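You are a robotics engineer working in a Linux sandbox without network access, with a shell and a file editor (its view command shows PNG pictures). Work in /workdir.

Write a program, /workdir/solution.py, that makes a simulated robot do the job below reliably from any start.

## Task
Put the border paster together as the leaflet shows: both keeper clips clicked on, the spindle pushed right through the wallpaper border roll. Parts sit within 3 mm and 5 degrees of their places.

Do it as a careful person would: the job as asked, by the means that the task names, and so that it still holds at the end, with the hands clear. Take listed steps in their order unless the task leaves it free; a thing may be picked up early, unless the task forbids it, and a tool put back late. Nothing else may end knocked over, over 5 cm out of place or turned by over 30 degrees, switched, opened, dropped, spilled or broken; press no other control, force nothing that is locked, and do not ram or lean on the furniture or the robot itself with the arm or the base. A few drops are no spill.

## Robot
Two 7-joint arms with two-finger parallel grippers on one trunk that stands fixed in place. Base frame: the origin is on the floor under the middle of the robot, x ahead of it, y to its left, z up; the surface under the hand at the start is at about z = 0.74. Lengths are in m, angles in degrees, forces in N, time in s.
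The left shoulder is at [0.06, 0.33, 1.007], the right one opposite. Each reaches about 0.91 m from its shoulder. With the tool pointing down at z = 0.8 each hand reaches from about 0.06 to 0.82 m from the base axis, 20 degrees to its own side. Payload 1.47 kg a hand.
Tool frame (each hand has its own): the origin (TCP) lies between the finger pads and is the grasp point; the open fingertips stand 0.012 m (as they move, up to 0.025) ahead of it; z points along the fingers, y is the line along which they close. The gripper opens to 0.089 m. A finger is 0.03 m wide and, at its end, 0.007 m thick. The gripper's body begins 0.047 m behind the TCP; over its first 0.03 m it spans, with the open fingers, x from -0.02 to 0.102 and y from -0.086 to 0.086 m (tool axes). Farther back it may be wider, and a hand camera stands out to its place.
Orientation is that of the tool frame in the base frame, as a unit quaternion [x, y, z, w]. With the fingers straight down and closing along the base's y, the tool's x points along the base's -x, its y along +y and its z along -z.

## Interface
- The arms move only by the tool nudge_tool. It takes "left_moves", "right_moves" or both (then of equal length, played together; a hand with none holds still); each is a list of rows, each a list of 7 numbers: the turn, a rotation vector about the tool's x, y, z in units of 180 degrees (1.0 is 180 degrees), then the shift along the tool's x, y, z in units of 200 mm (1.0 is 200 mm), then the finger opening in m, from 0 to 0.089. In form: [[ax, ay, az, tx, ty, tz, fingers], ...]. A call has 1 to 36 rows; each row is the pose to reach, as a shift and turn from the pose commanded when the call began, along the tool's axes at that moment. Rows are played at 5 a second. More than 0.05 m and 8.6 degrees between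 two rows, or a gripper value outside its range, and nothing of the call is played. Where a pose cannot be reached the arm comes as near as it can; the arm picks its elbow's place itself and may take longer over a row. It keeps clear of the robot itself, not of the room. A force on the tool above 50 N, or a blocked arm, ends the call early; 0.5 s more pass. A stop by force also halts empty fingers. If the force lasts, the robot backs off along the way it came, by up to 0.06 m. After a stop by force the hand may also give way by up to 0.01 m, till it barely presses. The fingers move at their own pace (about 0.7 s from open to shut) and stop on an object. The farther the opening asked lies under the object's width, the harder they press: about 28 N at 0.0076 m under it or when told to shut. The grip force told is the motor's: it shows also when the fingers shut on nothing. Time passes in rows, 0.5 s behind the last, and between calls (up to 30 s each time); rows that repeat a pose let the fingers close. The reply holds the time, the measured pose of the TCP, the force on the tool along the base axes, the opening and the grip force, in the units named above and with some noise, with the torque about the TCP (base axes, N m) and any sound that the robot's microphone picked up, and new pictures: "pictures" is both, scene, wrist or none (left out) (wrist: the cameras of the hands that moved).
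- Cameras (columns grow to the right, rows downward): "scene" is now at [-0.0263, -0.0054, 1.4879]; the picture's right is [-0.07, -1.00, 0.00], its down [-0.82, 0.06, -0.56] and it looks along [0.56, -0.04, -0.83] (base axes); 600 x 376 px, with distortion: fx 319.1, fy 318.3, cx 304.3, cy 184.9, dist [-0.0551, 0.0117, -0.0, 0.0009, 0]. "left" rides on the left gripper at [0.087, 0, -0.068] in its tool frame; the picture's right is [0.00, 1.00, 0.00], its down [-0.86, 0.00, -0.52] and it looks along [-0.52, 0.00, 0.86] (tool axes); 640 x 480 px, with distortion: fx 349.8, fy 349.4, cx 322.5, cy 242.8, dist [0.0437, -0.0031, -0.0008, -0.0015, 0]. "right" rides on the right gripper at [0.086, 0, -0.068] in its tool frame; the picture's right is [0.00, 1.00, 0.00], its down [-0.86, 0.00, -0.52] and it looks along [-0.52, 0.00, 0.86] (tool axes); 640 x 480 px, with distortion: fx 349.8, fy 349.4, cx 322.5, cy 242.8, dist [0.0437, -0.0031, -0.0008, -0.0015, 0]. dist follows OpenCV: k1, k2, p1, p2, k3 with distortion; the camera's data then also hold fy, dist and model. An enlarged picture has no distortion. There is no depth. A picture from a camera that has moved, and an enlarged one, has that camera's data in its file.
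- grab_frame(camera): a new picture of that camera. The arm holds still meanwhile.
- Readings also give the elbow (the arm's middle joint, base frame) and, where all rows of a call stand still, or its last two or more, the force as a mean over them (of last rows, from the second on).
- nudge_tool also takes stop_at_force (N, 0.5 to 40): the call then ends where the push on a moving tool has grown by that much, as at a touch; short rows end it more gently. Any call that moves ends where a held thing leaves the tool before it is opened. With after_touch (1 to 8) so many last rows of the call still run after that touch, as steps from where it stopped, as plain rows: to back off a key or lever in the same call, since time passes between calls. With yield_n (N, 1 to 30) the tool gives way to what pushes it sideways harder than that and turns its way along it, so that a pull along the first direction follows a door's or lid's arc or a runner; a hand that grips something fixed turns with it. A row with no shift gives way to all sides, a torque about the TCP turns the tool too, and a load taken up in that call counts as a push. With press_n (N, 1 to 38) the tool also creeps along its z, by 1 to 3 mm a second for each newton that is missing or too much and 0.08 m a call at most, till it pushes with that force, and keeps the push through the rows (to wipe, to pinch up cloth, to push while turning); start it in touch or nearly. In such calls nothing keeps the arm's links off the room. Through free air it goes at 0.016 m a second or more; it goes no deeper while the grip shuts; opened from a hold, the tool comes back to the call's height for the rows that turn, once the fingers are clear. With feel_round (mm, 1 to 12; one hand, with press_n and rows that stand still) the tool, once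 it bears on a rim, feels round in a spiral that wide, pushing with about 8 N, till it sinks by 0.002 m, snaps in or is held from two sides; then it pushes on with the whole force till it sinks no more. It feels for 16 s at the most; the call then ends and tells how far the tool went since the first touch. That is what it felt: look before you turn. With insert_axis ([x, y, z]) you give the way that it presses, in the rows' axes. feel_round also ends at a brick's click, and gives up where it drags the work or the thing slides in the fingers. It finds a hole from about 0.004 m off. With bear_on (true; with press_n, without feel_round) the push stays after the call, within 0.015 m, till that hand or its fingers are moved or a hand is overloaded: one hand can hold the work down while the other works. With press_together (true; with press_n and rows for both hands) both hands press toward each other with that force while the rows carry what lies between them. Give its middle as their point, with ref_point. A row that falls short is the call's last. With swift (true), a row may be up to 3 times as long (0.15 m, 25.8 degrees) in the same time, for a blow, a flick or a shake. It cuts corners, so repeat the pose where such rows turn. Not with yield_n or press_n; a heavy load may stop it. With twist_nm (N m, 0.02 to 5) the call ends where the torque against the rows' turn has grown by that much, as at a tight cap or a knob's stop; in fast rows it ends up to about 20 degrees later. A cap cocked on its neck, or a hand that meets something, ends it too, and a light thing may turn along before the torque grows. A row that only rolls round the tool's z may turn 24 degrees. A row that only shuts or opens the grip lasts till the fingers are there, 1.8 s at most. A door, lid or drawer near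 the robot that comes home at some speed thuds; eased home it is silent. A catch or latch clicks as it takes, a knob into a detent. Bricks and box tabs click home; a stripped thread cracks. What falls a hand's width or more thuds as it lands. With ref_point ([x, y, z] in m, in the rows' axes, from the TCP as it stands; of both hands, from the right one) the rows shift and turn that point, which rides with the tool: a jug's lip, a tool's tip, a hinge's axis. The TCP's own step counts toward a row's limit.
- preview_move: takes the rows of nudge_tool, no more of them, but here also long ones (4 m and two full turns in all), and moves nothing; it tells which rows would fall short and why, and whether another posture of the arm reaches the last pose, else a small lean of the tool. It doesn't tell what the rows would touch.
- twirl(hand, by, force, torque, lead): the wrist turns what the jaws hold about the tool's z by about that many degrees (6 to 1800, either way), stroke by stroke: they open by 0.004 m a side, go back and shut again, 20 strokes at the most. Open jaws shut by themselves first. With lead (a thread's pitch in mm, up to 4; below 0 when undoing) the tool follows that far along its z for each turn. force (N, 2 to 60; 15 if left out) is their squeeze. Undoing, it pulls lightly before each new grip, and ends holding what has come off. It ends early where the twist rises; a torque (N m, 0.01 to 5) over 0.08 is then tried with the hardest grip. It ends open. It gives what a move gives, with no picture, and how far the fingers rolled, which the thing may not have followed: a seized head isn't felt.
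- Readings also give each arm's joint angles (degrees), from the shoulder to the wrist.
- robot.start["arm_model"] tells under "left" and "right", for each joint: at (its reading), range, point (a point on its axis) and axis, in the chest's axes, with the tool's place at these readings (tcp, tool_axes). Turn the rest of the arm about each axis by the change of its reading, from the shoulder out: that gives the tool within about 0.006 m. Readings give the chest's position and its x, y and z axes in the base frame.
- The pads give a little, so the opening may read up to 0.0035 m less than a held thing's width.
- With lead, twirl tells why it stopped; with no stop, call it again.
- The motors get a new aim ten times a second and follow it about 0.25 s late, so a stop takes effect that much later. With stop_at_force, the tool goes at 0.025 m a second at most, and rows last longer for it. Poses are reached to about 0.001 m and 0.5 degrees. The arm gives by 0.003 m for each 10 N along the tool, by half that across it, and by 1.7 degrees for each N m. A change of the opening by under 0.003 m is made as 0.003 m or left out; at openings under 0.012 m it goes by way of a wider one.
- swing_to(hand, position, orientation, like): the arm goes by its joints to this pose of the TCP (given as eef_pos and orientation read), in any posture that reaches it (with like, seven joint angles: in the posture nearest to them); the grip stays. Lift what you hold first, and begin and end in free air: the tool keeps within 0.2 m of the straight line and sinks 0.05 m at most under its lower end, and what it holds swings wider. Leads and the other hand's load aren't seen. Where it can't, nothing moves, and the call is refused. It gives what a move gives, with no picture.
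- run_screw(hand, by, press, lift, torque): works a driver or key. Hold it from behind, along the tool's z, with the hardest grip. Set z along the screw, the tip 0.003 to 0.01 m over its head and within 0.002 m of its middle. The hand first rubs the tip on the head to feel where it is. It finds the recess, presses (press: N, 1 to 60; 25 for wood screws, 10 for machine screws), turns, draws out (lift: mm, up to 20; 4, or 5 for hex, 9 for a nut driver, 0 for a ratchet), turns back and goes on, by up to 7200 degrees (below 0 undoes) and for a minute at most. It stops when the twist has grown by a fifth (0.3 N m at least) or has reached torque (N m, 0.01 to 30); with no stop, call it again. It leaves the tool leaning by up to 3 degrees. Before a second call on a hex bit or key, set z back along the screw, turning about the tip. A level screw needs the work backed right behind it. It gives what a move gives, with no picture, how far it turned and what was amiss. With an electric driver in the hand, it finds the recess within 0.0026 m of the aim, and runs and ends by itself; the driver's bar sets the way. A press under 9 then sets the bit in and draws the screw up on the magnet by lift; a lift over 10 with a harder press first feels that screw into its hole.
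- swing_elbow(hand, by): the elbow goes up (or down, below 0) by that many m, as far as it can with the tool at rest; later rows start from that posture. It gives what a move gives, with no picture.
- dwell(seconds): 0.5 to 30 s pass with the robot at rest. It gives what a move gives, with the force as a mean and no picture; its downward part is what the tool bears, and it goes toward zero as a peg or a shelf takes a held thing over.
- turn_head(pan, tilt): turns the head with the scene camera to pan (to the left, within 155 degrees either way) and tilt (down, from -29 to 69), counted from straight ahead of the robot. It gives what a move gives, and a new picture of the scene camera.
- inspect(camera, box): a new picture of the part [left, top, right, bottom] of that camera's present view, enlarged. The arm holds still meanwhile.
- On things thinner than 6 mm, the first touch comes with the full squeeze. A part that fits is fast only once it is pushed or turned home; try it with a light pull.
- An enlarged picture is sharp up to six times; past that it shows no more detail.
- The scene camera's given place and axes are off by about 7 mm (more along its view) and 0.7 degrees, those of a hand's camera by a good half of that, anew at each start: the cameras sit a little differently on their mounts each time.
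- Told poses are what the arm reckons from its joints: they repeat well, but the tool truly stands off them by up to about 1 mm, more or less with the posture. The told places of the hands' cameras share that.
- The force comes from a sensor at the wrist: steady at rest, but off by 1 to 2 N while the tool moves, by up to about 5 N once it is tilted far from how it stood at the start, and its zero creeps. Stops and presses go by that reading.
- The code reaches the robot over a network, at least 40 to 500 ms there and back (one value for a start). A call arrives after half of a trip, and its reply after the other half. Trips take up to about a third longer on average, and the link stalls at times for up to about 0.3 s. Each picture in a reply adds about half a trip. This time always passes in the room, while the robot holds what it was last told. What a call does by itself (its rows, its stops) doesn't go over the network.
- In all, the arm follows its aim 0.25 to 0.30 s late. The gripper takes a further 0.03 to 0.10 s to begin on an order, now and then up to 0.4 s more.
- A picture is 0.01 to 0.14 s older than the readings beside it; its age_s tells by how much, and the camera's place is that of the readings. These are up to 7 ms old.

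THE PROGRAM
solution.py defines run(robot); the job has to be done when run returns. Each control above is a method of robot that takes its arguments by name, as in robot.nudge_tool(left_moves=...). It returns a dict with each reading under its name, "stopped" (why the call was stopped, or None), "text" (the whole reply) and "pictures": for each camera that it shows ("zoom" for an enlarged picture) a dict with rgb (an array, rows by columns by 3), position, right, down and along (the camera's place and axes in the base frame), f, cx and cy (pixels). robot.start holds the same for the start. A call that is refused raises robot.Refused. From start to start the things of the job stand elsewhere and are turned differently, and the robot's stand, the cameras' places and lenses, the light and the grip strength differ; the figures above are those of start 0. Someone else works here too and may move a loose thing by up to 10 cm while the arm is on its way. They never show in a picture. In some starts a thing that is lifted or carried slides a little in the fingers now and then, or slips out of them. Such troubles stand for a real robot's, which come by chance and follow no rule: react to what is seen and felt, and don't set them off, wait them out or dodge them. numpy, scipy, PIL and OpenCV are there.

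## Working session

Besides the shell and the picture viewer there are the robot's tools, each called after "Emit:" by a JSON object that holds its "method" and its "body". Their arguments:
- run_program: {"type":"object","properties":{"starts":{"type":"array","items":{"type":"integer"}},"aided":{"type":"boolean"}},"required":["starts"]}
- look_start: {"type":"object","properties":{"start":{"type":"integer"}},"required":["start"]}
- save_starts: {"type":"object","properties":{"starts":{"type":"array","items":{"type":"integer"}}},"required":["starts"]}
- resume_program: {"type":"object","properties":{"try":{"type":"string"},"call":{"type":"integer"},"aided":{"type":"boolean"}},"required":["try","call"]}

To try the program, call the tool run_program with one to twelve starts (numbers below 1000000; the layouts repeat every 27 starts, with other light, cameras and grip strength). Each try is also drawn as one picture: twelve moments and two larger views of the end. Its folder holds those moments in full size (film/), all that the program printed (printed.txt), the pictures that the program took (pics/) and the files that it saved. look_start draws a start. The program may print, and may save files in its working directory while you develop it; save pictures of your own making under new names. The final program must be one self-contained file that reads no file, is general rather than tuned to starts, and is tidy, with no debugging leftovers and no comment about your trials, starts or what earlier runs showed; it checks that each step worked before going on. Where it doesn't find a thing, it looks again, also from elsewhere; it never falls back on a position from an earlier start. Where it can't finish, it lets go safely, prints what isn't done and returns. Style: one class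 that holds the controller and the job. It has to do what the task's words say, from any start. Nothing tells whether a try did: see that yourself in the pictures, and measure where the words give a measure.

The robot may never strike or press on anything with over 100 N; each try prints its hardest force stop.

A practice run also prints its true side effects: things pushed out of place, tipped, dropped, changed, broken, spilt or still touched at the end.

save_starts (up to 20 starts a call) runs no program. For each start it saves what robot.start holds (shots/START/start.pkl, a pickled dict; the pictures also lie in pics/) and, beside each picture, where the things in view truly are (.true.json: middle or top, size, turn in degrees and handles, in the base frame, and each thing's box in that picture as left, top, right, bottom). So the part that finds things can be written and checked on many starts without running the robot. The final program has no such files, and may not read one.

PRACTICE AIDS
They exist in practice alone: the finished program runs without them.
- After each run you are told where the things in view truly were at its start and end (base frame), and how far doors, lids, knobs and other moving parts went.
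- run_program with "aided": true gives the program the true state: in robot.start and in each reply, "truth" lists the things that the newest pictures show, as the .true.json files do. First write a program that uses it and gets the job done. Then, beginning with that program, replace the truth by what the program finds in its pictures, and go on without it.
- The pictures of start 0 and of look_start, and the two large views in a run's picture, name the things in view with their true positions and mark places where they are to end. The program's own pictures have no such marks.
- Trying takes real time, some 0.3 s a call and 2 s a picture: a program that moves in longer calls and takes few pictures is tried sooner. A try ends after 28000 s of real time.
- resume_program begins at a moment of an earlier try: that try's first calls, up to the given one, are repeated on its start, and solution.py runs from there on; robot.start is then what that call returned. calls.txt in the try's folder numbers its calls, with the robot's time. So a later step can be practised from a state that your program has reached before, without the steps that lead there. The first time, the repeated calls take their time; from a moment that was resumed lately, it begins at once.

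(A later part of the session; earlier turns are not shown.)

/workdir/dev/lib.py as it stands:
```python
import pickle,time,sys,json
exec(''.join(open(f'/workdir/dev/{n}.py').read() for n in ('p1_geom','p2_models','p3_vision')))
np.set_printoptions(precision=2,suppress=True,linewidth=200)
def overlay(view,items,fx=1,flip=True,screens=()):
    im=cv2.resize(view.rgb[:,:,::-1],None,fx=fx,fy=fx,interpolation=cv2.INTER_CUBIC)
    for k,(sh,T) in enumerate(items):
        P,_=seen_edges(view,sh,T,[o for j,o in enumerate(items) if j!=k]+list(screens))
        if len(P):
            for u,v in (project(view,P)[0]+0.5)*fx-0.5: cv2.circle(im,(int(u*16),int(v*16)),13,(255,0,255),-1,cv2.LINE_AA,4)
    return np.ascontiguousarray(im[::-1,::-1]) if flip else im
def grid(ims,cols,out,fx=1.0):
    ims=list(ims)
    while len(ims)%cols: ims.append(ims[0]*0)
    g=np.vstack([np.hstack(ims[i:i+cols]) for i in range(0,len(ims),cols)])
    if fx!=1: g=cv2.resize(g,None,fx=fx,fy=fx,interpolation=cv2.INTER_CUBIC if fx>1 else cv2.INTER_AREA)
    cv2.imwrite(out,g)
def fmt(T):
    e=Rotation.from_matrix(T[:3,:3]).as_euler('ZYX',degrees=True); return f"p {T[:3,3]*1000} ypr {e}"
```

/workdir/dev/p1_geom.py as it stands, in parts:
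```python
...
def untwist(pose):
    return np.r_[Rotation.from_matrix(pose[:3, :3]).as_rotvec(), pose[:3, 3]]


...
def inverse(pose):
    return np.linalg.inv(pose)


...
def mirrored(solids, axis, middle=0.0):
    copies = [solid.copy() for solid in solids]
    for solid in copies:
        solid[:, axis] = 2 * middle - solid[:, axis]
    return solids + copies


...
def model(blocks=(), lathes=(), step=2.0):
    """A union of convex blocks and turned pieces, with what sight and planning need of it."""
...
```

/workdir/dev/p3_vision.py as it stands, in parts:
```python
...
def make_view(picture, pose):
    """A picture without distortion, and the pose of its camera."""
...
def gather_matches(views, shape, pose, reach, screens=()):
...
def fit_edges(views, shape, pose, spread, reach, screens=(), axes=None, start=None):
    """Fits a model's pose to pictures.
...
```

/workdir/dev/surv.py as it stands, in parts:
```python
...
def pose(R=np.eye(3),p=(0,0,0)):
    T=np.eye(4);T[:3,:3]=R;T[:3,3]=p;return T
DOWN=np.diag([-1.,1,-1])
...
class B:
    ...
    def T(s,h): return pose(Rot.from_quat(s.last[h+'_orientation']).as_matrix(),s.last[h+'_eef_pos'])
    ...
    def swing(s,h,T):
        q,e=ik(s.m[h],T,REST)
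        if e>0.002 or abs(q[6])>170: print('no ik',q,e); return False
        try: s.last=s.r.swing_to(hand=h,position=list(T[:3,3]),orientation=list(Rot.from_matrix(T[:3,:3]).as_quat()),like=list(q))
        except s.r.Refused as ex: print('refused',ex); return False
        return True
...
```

View /workdir/runs/008_start0/film.png

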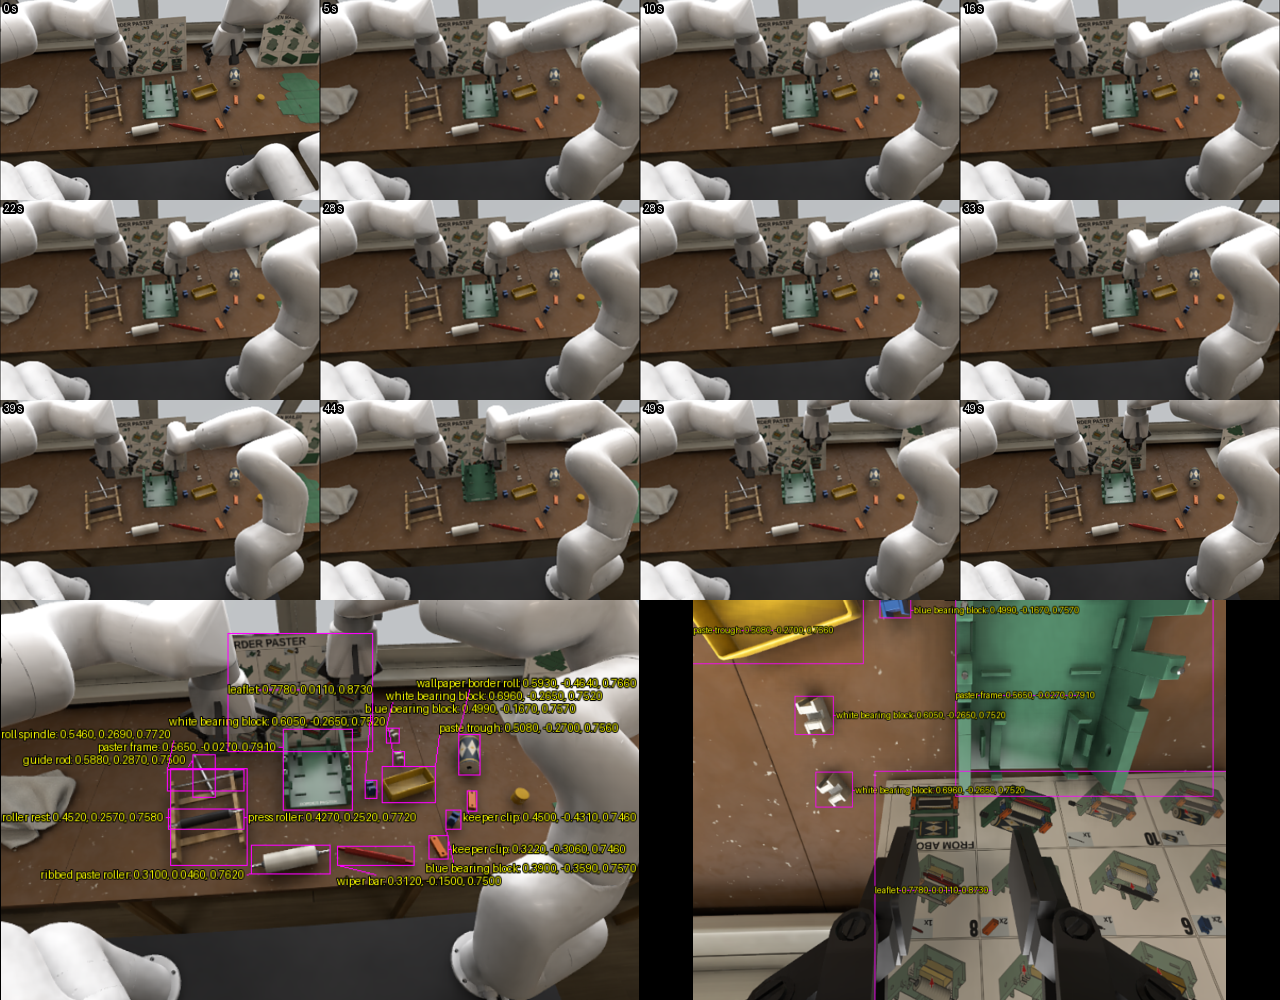

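```bash
cd /workdir; cat dev/surv.py > solution.py; cat >> solution.py <<'E'
def run(robot):
    b=B(robot); h='right'; out=open('log.txt','w')
    G=pose(DOWN,(0.5,-0.1,0.98)); b.swing(h,G)
    C=np.zeros(3)
    def step(*ds,**kw):
        rows=[[0,0,0]+list(np.array(d)/200)+[0.089] for d in ds]
        b.last=robot.nudge_tool(right_moves=rows,**kw); C[:]+=ds[-1]
        m=(np.linalg.inv(G)@b.T(h))[:3,3]*1000
        return (m-C).round(1)
    def P(*a,**k): print(*a,**k,file=out)
    for ax in (1,0):
        for s in (1,-1):
            P('stair',ax,s,[step(np.eye(3)[ax]*0.3*s)[ax].item() for k in range(10)])
    P('hold',[step((0,0,0),(0,0,0),(0,0,0)).tolist() for k in range(3)])
    for ax in (1,0):
        P('vert',ax)
        for k in range(8):
            e=np.eye(3)[ax]*0.3
            P(step(e+(0,0,-10),e+(0,0,-20),e+(0,0,-10),e,e),end='')
        P()
    P('slow down')
    for k in range(5): P(step(*[(0,0,z) for z in (1,2,3,4)],stop_at_force=5),end='')
    P('\nmed down')
    for k in range(4): P(step(*[(0,0,z) for z in (3,6,9,12)],stop_at_force=5),end='')
    P('\nup')
    for k in range(4): P(step(*[(0,0,-z) for z in (5,10)]),end='')
    P('\ndither')
    for k in range(6):
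        e=np.array([0,0.3,0]); P(step(*[e+np.array([a,a,0]) for a in (3,-2.2,1.6,-1.1,0.7,-0.4,0,0)]),end='')
    P('\nfrom side')
    for k in range(6):
        e=np.array([0,0.3,0]); P(step(*[e+np.array([a,a,0]) for a in (4,4,3,2,1,0,0)]),end='')
    P('\npress')
    P(step((0,0,0),(0,0,0),press_n=3)); P(b.last['text'][:100],b.last['stopped'])
    out.close()
E
```

```text
(no output)
```

Emit:
{"method": "run_program", "body": {"starts": [0]}}

```text
start 0: the program ran to its end; ended at 108 s after 86 calls; force stops 0; side effects: none; picture: runs/009_start0/film.png
truly, at the start (base frame, m): paster frame middle [0.479, -0.029, 0.791], turned -90.0 degrees; paste trough middle [0.508, -0.27, 0.756], turned 106.0 degrees; white bearing block middle [0.605, -0.265, 0.752], turned -82.0 degrees; blue bearing block middle [0.499, -0.167, 0.757], turned -81.0 degrees; white bearing block middle [0.696, -0.265, 0.752], turned 118.0 degrees; blue bearing block middle [0.39, -0.359, 0.757], turned 50.0 degrees; ribbed paste roller middle [0.31, 0.046, 0.762], turned -81.0 degrees; press roller middle [0.427, 0.252, 0.772], turned -78.0 degrees; guide rod middle [0.588, 0.287, 0.75], turned 26.0 degrees; roll spindle middle [0.546, 0.269, 0.772], turned -78.0 degrees; wiper bar middle [0.312, -0.15, 0.75], turned 73.0 degrees; wallpaper border roll middle [0.593, -0.464, 0.766], turned -18.0 degrees; keeper clip middle [0.322, -0.306, 0.746], turned 105.0 degrees; keeper clip middle [0.45, -0.431, 0.746], turned -107.0 degrees; roller rest middle [0.452, 0.257, 0.758], turned -78.0 degrees; leaflet middle [0.758, 0.011, 0.873], turned -85.0 degrees
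truly, at the end (base frame, m): paster frame middle [0.479, -0.029, 0.791], turned -90.0 degrees; paste trough middle [0.508, -0.27, 0.756], turned 106.0 degrees; white bearing block middle [0.605, -0.265, 0.752], turned -82.0 degrees; blue bearing block middle [0.499, -0.167, 0.757], turned -81.0 degrees; white bearing block middle [0.696, -0.265, 0.752], turned 118.0 degrees; blue bearing block middle [0.39, -0.359, 0.757], turned 50.0 degrees; ribbed paste roller middle [0.31, 0.046, 0.762], turned -81.0 degrees; press roller middle [0.427, 0.252, 0.772], turned -78.0 degrees; guide rod middle [0.588, 0.287, 0.75], turned 26.0 degrees; roll spindle middle [0.546, 0.269, 0.772], turned -78.0 degrees; wiper bar middle [0.312, -0.15, 0.75], turned 73.0 degrees; wallpaper border roll middle [0.593, -0.464, 0.766], turned -18.0 degrees; keeper clip middle [0.322, -0.306, 0.746], turned 105.0 degrees; keeper clip middle [0.45, -0.431, 0.746], turned -107.0 degrees; roller rest middle [0.452, 0.257, 0.758], turned -78.0 degrees; leaflet middle [0.758, 0.011, 0.873], turned -85.0 degrees
```

```bash
cd /workdir; cat runs/009_start0/log.txt
```

```text
stair 1 1 [-0.5, 0.0, -0.4, -0.7, 0.5, 0.1, -0.2, 0.4, 0.0, -0.3]
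stair 1 -1 [0.0, 0.3, 0.6, -0.4, 0.1, 0.4, -0.4, 0.0, 0.3, -0.4]
stair 0 1 [-0.3, -0.6, 0.5, 0.1, -0.2, 0.4, 0.1, -0.2, -0.5, 0.3]
stair 0 -1 [0.5, -0.2, 0.1, 0.4, 0.7, -0.2, 0.2, 0.5, -0.3, 0.1]
hold [[0.1, -0.4, 0.4], [0.1, -0.4, 0.4], [0.1, -0.4, 0.4]]
vert 1
[0.2 0.1 0.1][ 0.3 -0.1  0. ][0.2 0.2 0.4][-0.3 -0.4 -0.4][ 0.1 -0.1  0. ][ 0.1 -0.1 -0.1][0.4 0.  0.1][ 0.3 -0.3  0.1]
vert 0
[ 0.  -0.4  0.2][ 0.3 -0.2  0.2][-0.1 -0.2  0.1][ 0.4 -0.1  0.2][ 0.1 -0.   0.1][ 0.2 -0.2  0.1][-0.1 -0.2  0.1][-0.1  0.1  0.3]
slow down
[ 0.1  0.3 -0.5][-0.4  0.4 -0.1][-0.4 -0.1  0. ][-0.2 -0.2  0.2][-0.2 -0.  -0.4]
med down
[-0.1 -0.1  0.1][-0.2 -0.1  0.2][ 0.1 -0.4 -0. ][ 0.1 -0.3 -0.2]
up
[ 0.4 -0.3  0.2][ 0.5 -0.2 -0.3][0.  0.3 0. ][ 0.5 -0.2  0.3]
dither
[ 0.1 -0.3  0. ][0.  0.1 0. ][-0.3 -0.7  0. ][ 0.  -0.2  0.4][-0.1 -0.1  0.2][-0.3 -0.2  0.1]
from side
[-0.6 -0.1  0.2][-0.3 -0.4 -0.1][-0.1  0.4 -0.2][0.2 0.2 0.3][-0.4  0.2  0.3][-0.2  0.   0.3]
press
[0.1 0.2 2.6]
time: 108.1
left_eef_pos: [0.4442, 0.1282, 1.0092]
left_orientation: [-0.001, 1.0, -0.002, -0.002]
l None
```

```bash
cd /workdir; cat dev/dims.py | head -50; cat > dev/t9.py <<'E'
exec(open('dev/lib.py').read())
V=pickle.load(open('tmp/v67.pkl','rb'))
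print(np.abs(V[53]['T']-V[52]['T']).max(), V[53]['f'],V[53]['cx'],V[53]['cy'],V[53]['right'],V[53]['position'])
MT={h:np.load(f'tmp/mount_{h}.npy') for h in HANDS}
def fingers(g,p):
    tip=p[0]+55*np.cos(np.arcsin((g/2-9)/55))-42.04; y=g/2+p[7]
    c=p[8]
    pad=np.array([(s*x,yy,z) for s in(-1,1) for yy in (y,y+2) for x,z in((p[1]-c,tip-p[2]),(p[1],tip-p[2]-c),(p[1],tip-38))])
    return model(mirrored([pad,box((-p[3],p[3]),(y+2,y+p[4]),(tip-39,tip)),box((-7.5,7.5),(y+p[4],y+p[5]),(tip-36,tip-p[6]))],1),step=1.0)
obs=[(make_view(v,MT[v['hand']]),v['g']*1000,v['hand']) for v in V if 'dist' in v and v['tag'][:3] in('own','all','fra')]
print(len(obs))
p=np.array([11.7,14.3,1.0,15,7,13,10,0,0.8])
ims=[]
for v,g,h in [o for o in obs if o[2]=='left'][-4:-1]+[o for o in obs if o[2]=='right'][3:4]:
    ims.append(overlay(v,[(fingers(g,p),np.eye(4))],3,False)[820:1440,:])
grid(ims,1,'tmp/a.png',0.7)
E
python3 dev/t9.py
```

```text
exec(open('/workdir/dev/lib.py').read())
import copy
def dims(shape,groups,T0,sym=(0,),S=None,reach=2*MM,lock={},rings=False):
    """groups: lists of views that share a camera pose"""
    shape=copy.deepcopy(shape); P0=shape.edge_points.copy(); Wy=shape.edge_ways
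    ok=np.abs(Wy).max(1)>0.999; P0=P0[ok]; Wy=Wy[ok]; shape.edge_points=P0.copy(); shape.edge_ways=Wy; shape.lathes=[]
    keys={}; idx=np.full((len(P0),3),-1); sg=np.ones((len(P0),3))
    for i,(p,w) in enumerate(zip(P0,Wy)):
        for a in range(3):
            if abs(w[a])>0.5: continue
            v=round(p[a]*1000,2)
            if a in sym: sg[i,a]=np.sign(v) or 1; v=abs(v)
            idx[i,a]=keys.setdefault(('xyz'[a],v),len(keys))
    n=len(keys); d=np.zeros(n); Ts=[fit_edges(g,shape,T0,S or [0.3*DEG]*3+[1.5*MM]*3,reach).pose for g in groups]
    from scipy.spatial import cKDTree
    tree=cKDTree(P0)
    for r in (2,1.5,1.2,1,0.8,0.6,0.6,0.5,0.5):
        N=n+6*len(groups); H=np.zeros((N,N)); g_=np.zeros(N); cnt=np.zeros(n); allm=[]
        for k,(g,T) in enumerate(zip(groups,Ts)):
            for v in g:
                shape.edge_points=P0; pts,ways=seen_edges(v,shape,T)
                if len(pts)<5: continue
                ii=tree.query(apply(inverse(T),pts))[1]
                Pl=P0[ii]+np.where(idx[ii]>=0,d[idx[ii]]*sg[ii],0)
                m=edge_matches(v,apply(T,Pl),ways,r*MM)
                miss=np.sum((m.points-m.eye)*m.across,1); al=m.across@T[:3,:3]
                J=np.zeros((len(ii),N))
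                for a in range(3):
                    s=idx[ii,a]>=0; J[np.nonzero(s)[0],idx[ii,a][s]]+=al[s,a]*sg[ii,a][s]
                J[:,n+6*k:n+6*k+6]=np.c_[np.cross(Pl,al),al]
                sc=max(0.2,r*0.35)*MM; w=m.weight/(1+(miss/sc)**2)**2/sc**2*0.05
                H+=J.T@(J*w[:,None]); g_+=J.T@(w*miss); cnt+=(np.abs(J[:,:n])>0.3).T@(w*sc**2*20); allm.append(miss)
        pr=np.full(n,1/(1.5*MM)**2); tgt=np.zeros(n)
        for key,val in lock.items(): pr[keys[key]]=1/(0.003*MM)**2; tgt[keys[key]]=(val-key[1])*MM
        H[:n,:n]+=np.diag(pr); g_[:n]+=pr*(d-tgt)
        E=np.array([untwist(inverse(Ts[0])@T) for T in Ts]); E-=E.mean(0); pw=1/np.array([0.07*DEG]*3+[0.25*MM]*3)**2
        G=len(groups); H[n:,n:]+=np.kron(np.eye(G)-1/G,np.diag(pw))+np.eye(6*G)*1e2; g_[n:]+=(E*pw).ravel()
        x=-np.linalg.solve(H,g_); d+=x[:n]; Ts=[T@twist(x[n+6*k:n+6*k+6]) for k,T in enumerate(Ts)]
    print('median miss',np.median(np.abs(np.concatenate(allm)))*1000, fmt(Ts[0]))
    for a in 'xyz': print(a,' '.join(f"{k[1]:g}>{k[1]+d[i]*1000:.2f}({cnt[i]:.0f})" for k,i in sorted(keys.items()) if k[0]==a and cnt[i]>3))
    return Ts
def grouped(V,W,ids):
    out={}
    for i in ids: out.setdefault(tuple(V[i]['Tc'][:3,3].round(4)),[]).append(W[i])
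    return list(out.values())
0.00011872991217441904 1067.5 285.0 695.1 [ 1. -0. -0.] [ 0.5  -0.1   0.99]
30
```

View /workdir/tmp/a.png

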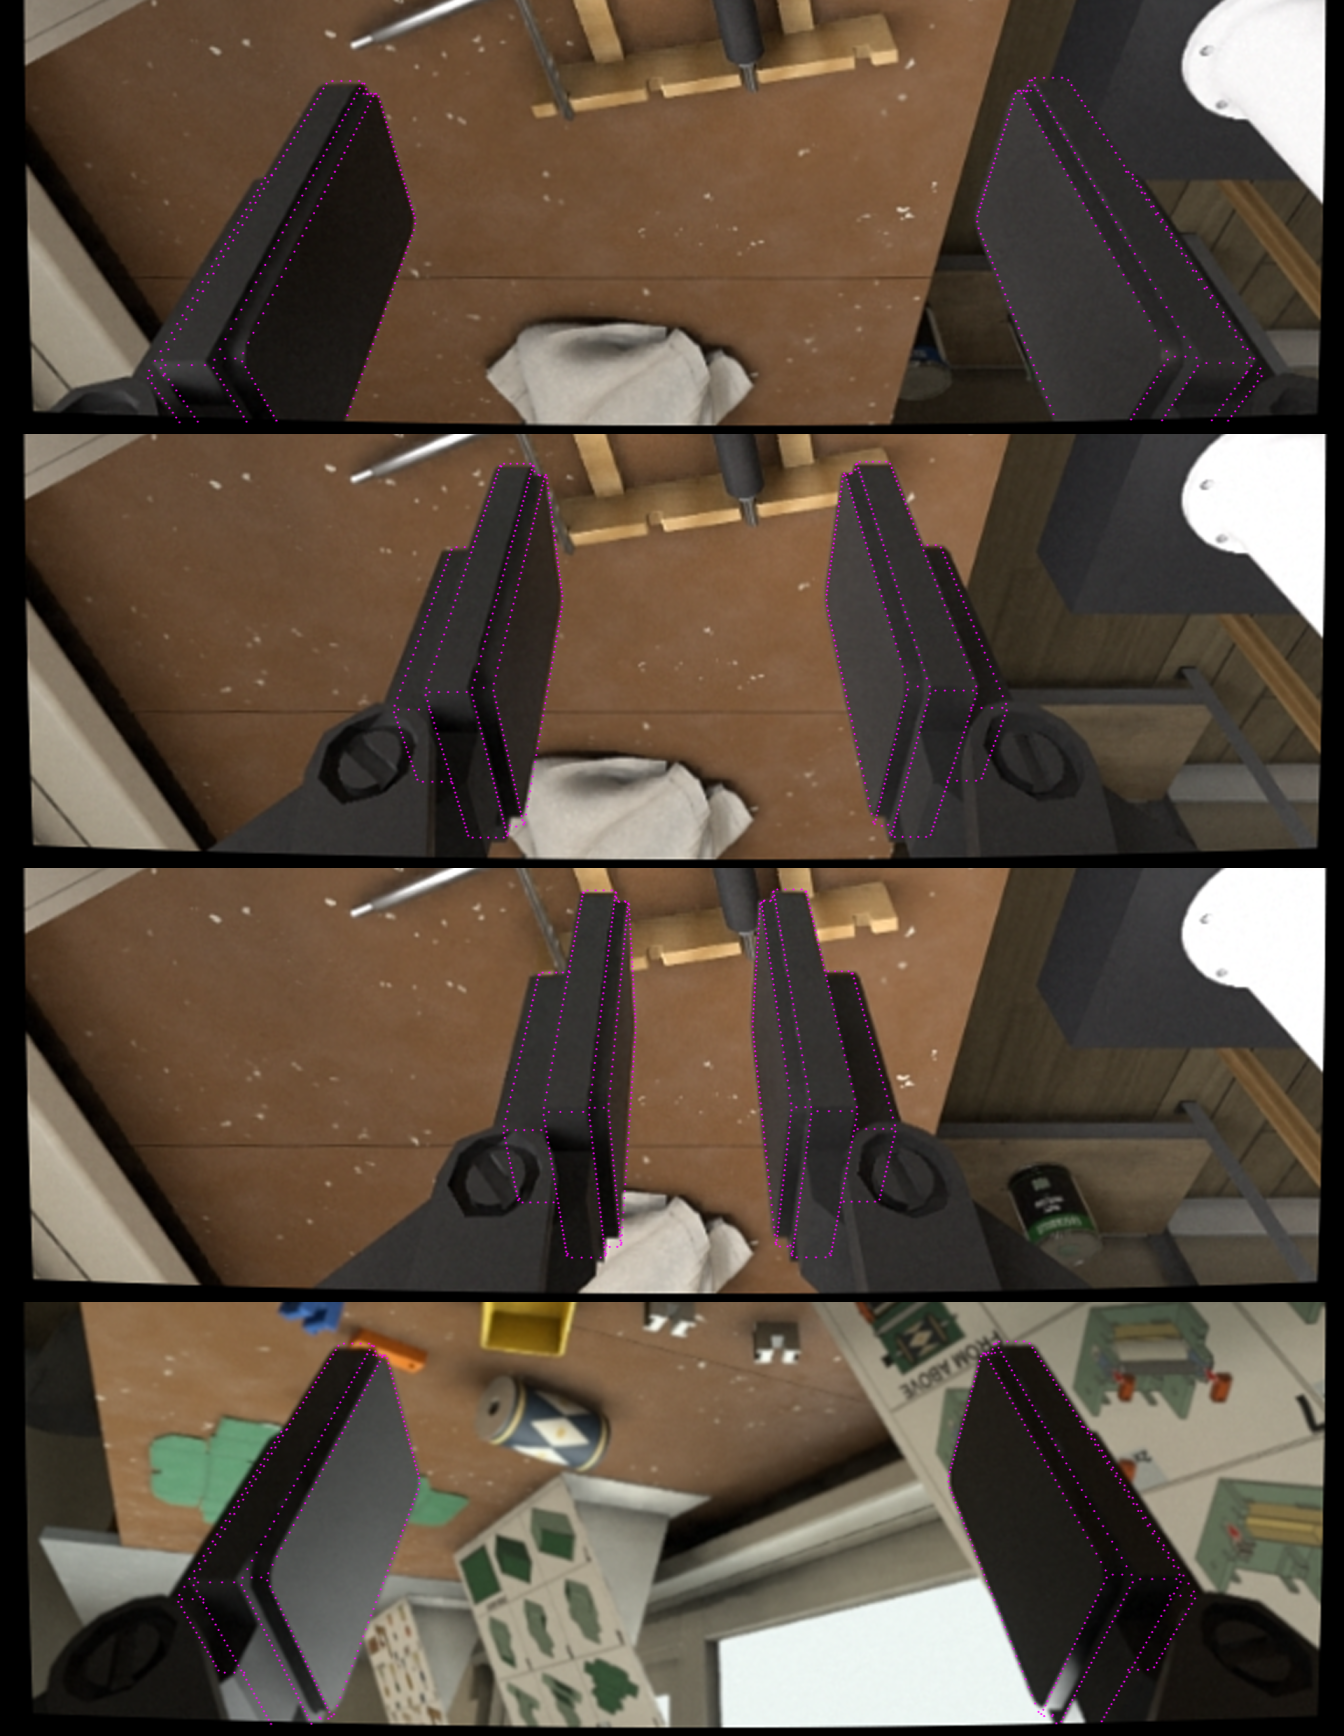

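```bash
cd /workdir; cat > dev/t9.py <<'E'
exec(open('dev/lib.py').read())
V=pickle.load(open('tmp/v67.pkl','rb'))
MT={h:np.load(f'tmp/mount_{h}.npy') for h in HANDS}
MOUNT=np.eye(4);MOUNT[:3,:3]=Rotation.from_matrix(np.array([[0,1,0],[-0.8558,0,-0.5173],[-0.5173,0,0.8558]]).T).as_matrix();MOUNT[:3,3]=[0.0865,0,-0.068]
def fingers(g,p):
    tip=p[0]+55*np.cos(np.arcsin((g/2-9)/55))-42.04; y=g/2+p[7]
    c=p[8]
    pad=np.array([(s*x,yy,z) for s in(-1,1) for yy in (y,y+2) for x,z in((p[1]-c,tip-p[2]),(p[1],tip-p[2]-c),(p[1],tip-p[9]))])
    return model(mirrored([pad,box((-p[3],p[3]),(y+2,y+p[4]),(tip-p[10],tip)),box((-7.5,7.5),(y+p[4],y+p[5]),(tip-36,tip-p[6]))],1),step=1.0)
obs=[(make_view(v,MT[v['hand']]),v['g']*1000,v['hand']) for v in V if 'dist' in v and v['tag'][:3] in('own','all','fra')]
p=np.array([11.7,14.3,1.0,15,7,13,10,0,0.8,38,39])
sub=obs[0:26:3]+obs[-4:]
def score(p):
    s=0; C={}
    for v,g,h in sub:
        if g not in C: C[g]=fingers(g,p)
        m=gather_matches([v],C[g],np.eye(4),0.8*MM); miss=np.sum((m.points-m.eye)*m.across,1)
        s+=np.mean(m.weight*np.exp(-(miss/(0.25*MM))**2))*(1 if g>88 else 3)
    return s
best=score(p)
for d in (0.3,0.3,0.15,0.15):
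    for i in range(len(p)):
        for sg in(-1,1):
            q=p.copy(); q[i]+=sg*d; s=score(q)
            if s>best: best,p=s,q; break
    print(best,p)
U=np.array([DEG]*3+[MM]*3)
for v,g,h in obs:
    v.pose=MOUNT; sh=fingers(g,p)
    f=fit_edges([v],sh,np.eye(4),[0.4*DEG]*3+[4*MM]*3,8*MM,axes=MOUNT)
    est=inverse(f.pose)@MOUNT
    print(h,g,round(f.share,2),untwist(est@inverse(MT[h]))/U)
E
python3 dev/t9.py
```

```text
4.392421101093117 [11.7 14.6  1.  14.7  7.3 13.3 10.3  0.   1.1 38.  39.3]
4.572365287441692 [11.7 14.6  1.  14.7  7.6 13.3 10.3  0.   1.1 38.  39. ]
4.678403838655844 [11.7  14.6   0.85 14.7   7.75 13.3  10.45  0.    1.25 38.   39.15]
4.778125868708576 [11.7  14.6   0.85 14.55  7.9  13.3  10.45  0.    1.4  38.   39.15]
right 88.9 0.45 [ 0.23 -0.22 -0.26 -0.11 -0.14  1.48]
right 88.9 0.5 [ 0.18 -0.25 -0.17 -0.92  0.09 -0.01]
right 88.9 0.51 [ 0.03 -0.18 -0.14 -0.56 -0.32  0.51]
right 88.9 0.59 [ 0.02 -0.21  0.07 -0.03  0.03  0.01]
right 88.9 0.59 [ 0.02 -0.22  0.09 -0.07  0.02  0.04]
right 88.9 0.4 [ 0.06 -0.27 -0.09 -0.03 -0.02  2.41]
right 88.9 0.28 [ 0.12 -0.23 -0.12 -1.26 -0.05  2.19]
right 88.9 0.38 [ 0.26 -0.21 -0.29 -0.77 -0.57  1.58]
left 88.9 0.64 [-0.16  0.23 -0.29 -0.07  0.11 -0.13]
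left 88.9 0.49 [-0.21  0.34 -0.35 -1.13  0.16 -0.2 ]
left 88.9 0.63 [-0.23  0.22 -0.31 -0.02  0.08 -0.16]
left 88.9 0.49 [-0.17  0.29 -0.3  -1.15  0.14 -0.15]
left 88.9 0.7 [-0.16  0.32 -0.31 -0.03  0.14 -0.3 ]
left 88.9 0.47 [-0.19  0.31 -0.29 -1.14  0.13 -0.23]
left 88.9 0.64 [-0.14  0.27 -0.25 -0.09  0.12 -0.24]
right 88.9 0.45 [-0.01 -0.2  -0.19 -0.94 -0.13  2.38]
right 88.9 0.44 [ 0.23 -0.22 -0.26 -0.79 -0.51  1.62]
right 88.9 0.46 [ 0.01 -0.28 -0.05 -0.06 -0.01  0.87]
right 88.9 0.55 [-0.   -0.24 -0.06 -0.04 -0.01  0.02]
right 88.9 0.46 [ 0.32 -0.23 -0.3  -0.1  -0.21  1.6 ]
right 88.9 0.34 [ 0.02 -0.23 -0.12 -1.2   0.03  1.28]
right 88.9 0.53 [ 0.08 -0.25 -0.2  -0.03 -0.12  0.34]
left 88.9 0.48 [ 0.02  0.35 -0.44 -0.63  0.31 -0.24]
left 88.9 0.64 [-0.18  0.23 -0.27 -0.04  0.11 -0.13]
left 88.9 0.56 [ 0.05  0.31 -0.44 -0.62  0.31 -0.2 ]
left 88.9 0.62 [-0.15  0.26 -0.22 -0.05  0.14 -0.16]
left 88.9 0.69 [-0.23  0.28 -0.3  -0.03  0.09 -0.19]
left 45.199999999999996 0.64 [-0.17  0.33 -0.28  0.17  0.18 -0.12]
left 20.299999999999997 0.59 [-0.12  0.3  -0.24  0.44  0.21 -0.64]
left 0.0 0.3 [-0.08  0.31 -0.49  1.25  0.24 -1.51]
```

```bash
cd /workdir; python3 - <<'E'
import pickle,json,numpy as np
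d=pickle.load(open('shots/0/start.pkl','rb'))
print(d['arm_model']['left'])
for s in (6,10,9):
    t=json.load(open(f'shots/{s}/pics/000_scene.true.json'))['things']
    print(s,'; '.join((f"{''.join(w[:4] for w in x['name'].split()[:2])} {x['centre'][0]:.2f},{x['centre'][1]:.2f},{x['centre'][2]:.3f} y{x['yaw']:.0f}"+(f" T{x['tilt']}" if x['tilt'] else '')) if 'yaw' in x else str(x) for x in t))
for s in range(20):
    t=json.load(open(f'shots/{s}/pics/000_scene.true.json'))['things']
    for x in t:
        if x['name']=='guide rod': print(s,x['centre'],x.get('yaw'),x.get('tilt'),x['foot_top_z'],end=' | ')
    print(len(t),end='\n')
E
```

```text
{'at': [48.08, -8.63, -19.24, 118.78, -2.74, 69.44, -149.87], 'range': [[-175.0, 175.0], [-116.0, 118.0], [-175.0, 175.0], [-3.0, 181.0], [-175.0, 175.0], [-95.0, 178.0], [-175.0, 175.0]], 'point': [[0.06, 0.33, 0.0], [0.06, 0.33, 0.0], [0.0306, 0.3627, 0.2897], [0.0762, 0.3378, 0.2971], [0.3792, 0.1669, 0.2491], [0.3792, 0.1669, 0.2491], [0.4447, 0.1285, 0.152]], 'axis': [[0.0, 0.0, -1.0], [0.7441, 0.6681, 0.0], [0.1003, -0.1117, -0.9887], [0.4849, 0.8732, -0.0495], [-0.8097, 0.4696, 0.3518], [0.5002, 0.8659, -0.0047], [0.0029, 0.0037, 1.0]], 'slides': [False, False, False, False, False, False, False], 'tcp': [0.4443, 0.1279, 0.0022], 'tool_axes': [[-1.0, -0.0021, 0.0029], [-0.0021, 1.0, -0.0037], [-0.0029, -0.0037, -1.0]]}
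6 pastfram 0.73,-0.01,0.791 y-95; pasttrou 0.70,-0.23,0.756 y-90; whitbear 0.61,-0.38,0.752 y-80; bluebear 0.49,-0.03,0.757 y-15; whitbear 0.56,-0.07,0.752 y53; bluebear 0.83,-0.25,0.757 y-77; ribbpast 0.53,0.24,0.772 y-86; presroll 0.59,0.25,0.772 y-86; guidrod 0.69,0.28,0.753 y-1 T15; rollspin 0.71,0.25,0.772 y-86; wipebar 0.76,-0.23,0.750 y-92; wallbord 0.74,-0.42,0.766 y-50; keepclip 0.59,-0.24,0.746 y-41; keepclip 0.53,-0.33,0.746 y-116; {'name': 'green mailer left front ear', 'centre': [0.515, -0.745, 0.741], 'handles': [[0.519, -0.73, 0.741]], 'moves': 'turns', 'axis': [1.0, 0.0, 0.0], 'pivot': [0.513, -0.765, 0.741], 'now': -0.0, 'shut_open': [90.0, 0.0], 'box': [525, 220, 544, 233]}; {'name': 'green mailer left inner wall', 'centre': [0.586, -0.676, 0.741], 'handles': [[0.586, -0.658, 0.741]], 'moves': 'turns', 'axis': [1.0, 0.0, 0.0], 'pivot': [0.586, -0.702, 0.741], 'now': -0.0, 'shut_open': [90.0, 0.0], 'box': [493, 199, 518, 219]}
10 pastfram 0.48,-0.02,0.791 y0; pasttrou 0.47,-0.22,0.756 y-87; whitbear 0.32,0.10,0.752 y41; bluebear 0.60,0.08,0.757 y19; whitbear 0.34,-0.18,0.752 y145; bluebear 0.33,-0.30,0.757 y4; ribbpast 0.36,0.25,0.772 y-92; presroll 0.43,0.25,0.772 y-92; guidrod 0.56,0.22,0.750 y35 T16; rollspin 0.55,0.23,0.772 y-92; wipebar 0.66,-0.30,0.750 y-157; wallbord 0.45,-0.46,0.766 y15; keepclip 0.39,-0.28,0.746 y-33; keepclip 0.35,-0.41,0.746 y37; rollrest 0.45,0.24,0.758 y-92; leaf 0.79,0.01,0.873 y-99
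9 pastfram 0.42,-0.00,0.791 y89; pasttrou 0.37,-0.17,0.756 y35; whitbear 0.34,-0.36,0.752 y-58; bluebear 0.26,0.11,0.757 y-72; whitbear 0.57,-0.27,0.752 y161; bluebear 0.36,-0.31,0.757 y106; ribbpast 0.33,0.28,0.772 y-105; presroll 0.40,0.26,0.772 y-105; guidrod 0.26,0.23,0.747 y-86; rollspin 0.52,0.23,0.772 y-105; wipebar 0.57,-0.14,0.750 y92; wallbord 0.56,-0.41,0.766 y-61; keepclip 0.26,-0.26,0.746 y9; keepclip 0.26,-0.41,0.746 y150; rollrest 0.43,0.26,0.758 y-105
0 [0.588, 0.287, 0.75] 26.0 16 [0.737, 0.762] | 16
1 [0.256, 0.259, 0.747] 113.0 0 [0.74, 0.754] | 16
2 [0.551, 0.133, 0.747] 84.0 0 [0.74, 0.754] | 16
3 [0.451, 0.257, 0.753] 120.0 15 [0.744, 0.761] | 16
4 [0.612, 0.178, 0.747] -92.0 0 [0.74, 0.754] | 15
5 [0.508, 0.356, 0.753] 26.0 15 [0.744, 0.761] | 16
6 [0.686, 0.279, 0.753] -1.0 15 [0.744, 0.761] | 16
7 [0.651, 0.333, 0.747] -63.0 45 [0.737, 0.756] | 16
8 [0.56, 0.26, 0.747] 102.0 0 [0.74, 0.754] | 15
9 [0.26, 0.234, 0.747] -86.0 0 [0.74, 0.754] | 15
10 [0.556, 0.224, 0.75] 35.0 16 [0.737, 0.764] | 16
11 [0.538, 0.269, 0.772] -68.0 0 [0.765, 0.779] | 16
12 [0.459, 0.336, 0.772] -96.0 0 [0.765, 0.779] | 16
13 [0.56, 0.248, 0.747] -90.0 0 [0.74, 0.754] | 16
14 [0.508, 0.423, 0.753] -168.0 5 [0.738, 0.767] | 16
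15 [0.441, 0.233, 0.753] 10.0 0 [0.746, 0.76] | 16
16 [0.552, 0.396, 0.751] 39.0 17 [0.737, 0.766] | 16
17 [0.569, 0.324, 0.752] -172.0 2 [0.743, 0.761] | 16
18 [0.666, 0.285, 0.75] -150.0 17 [0.737, 0.764] | 16
19 [0.483, 0.251, 0.75] -173.0 16 [0.737, 0.764] | 16
```

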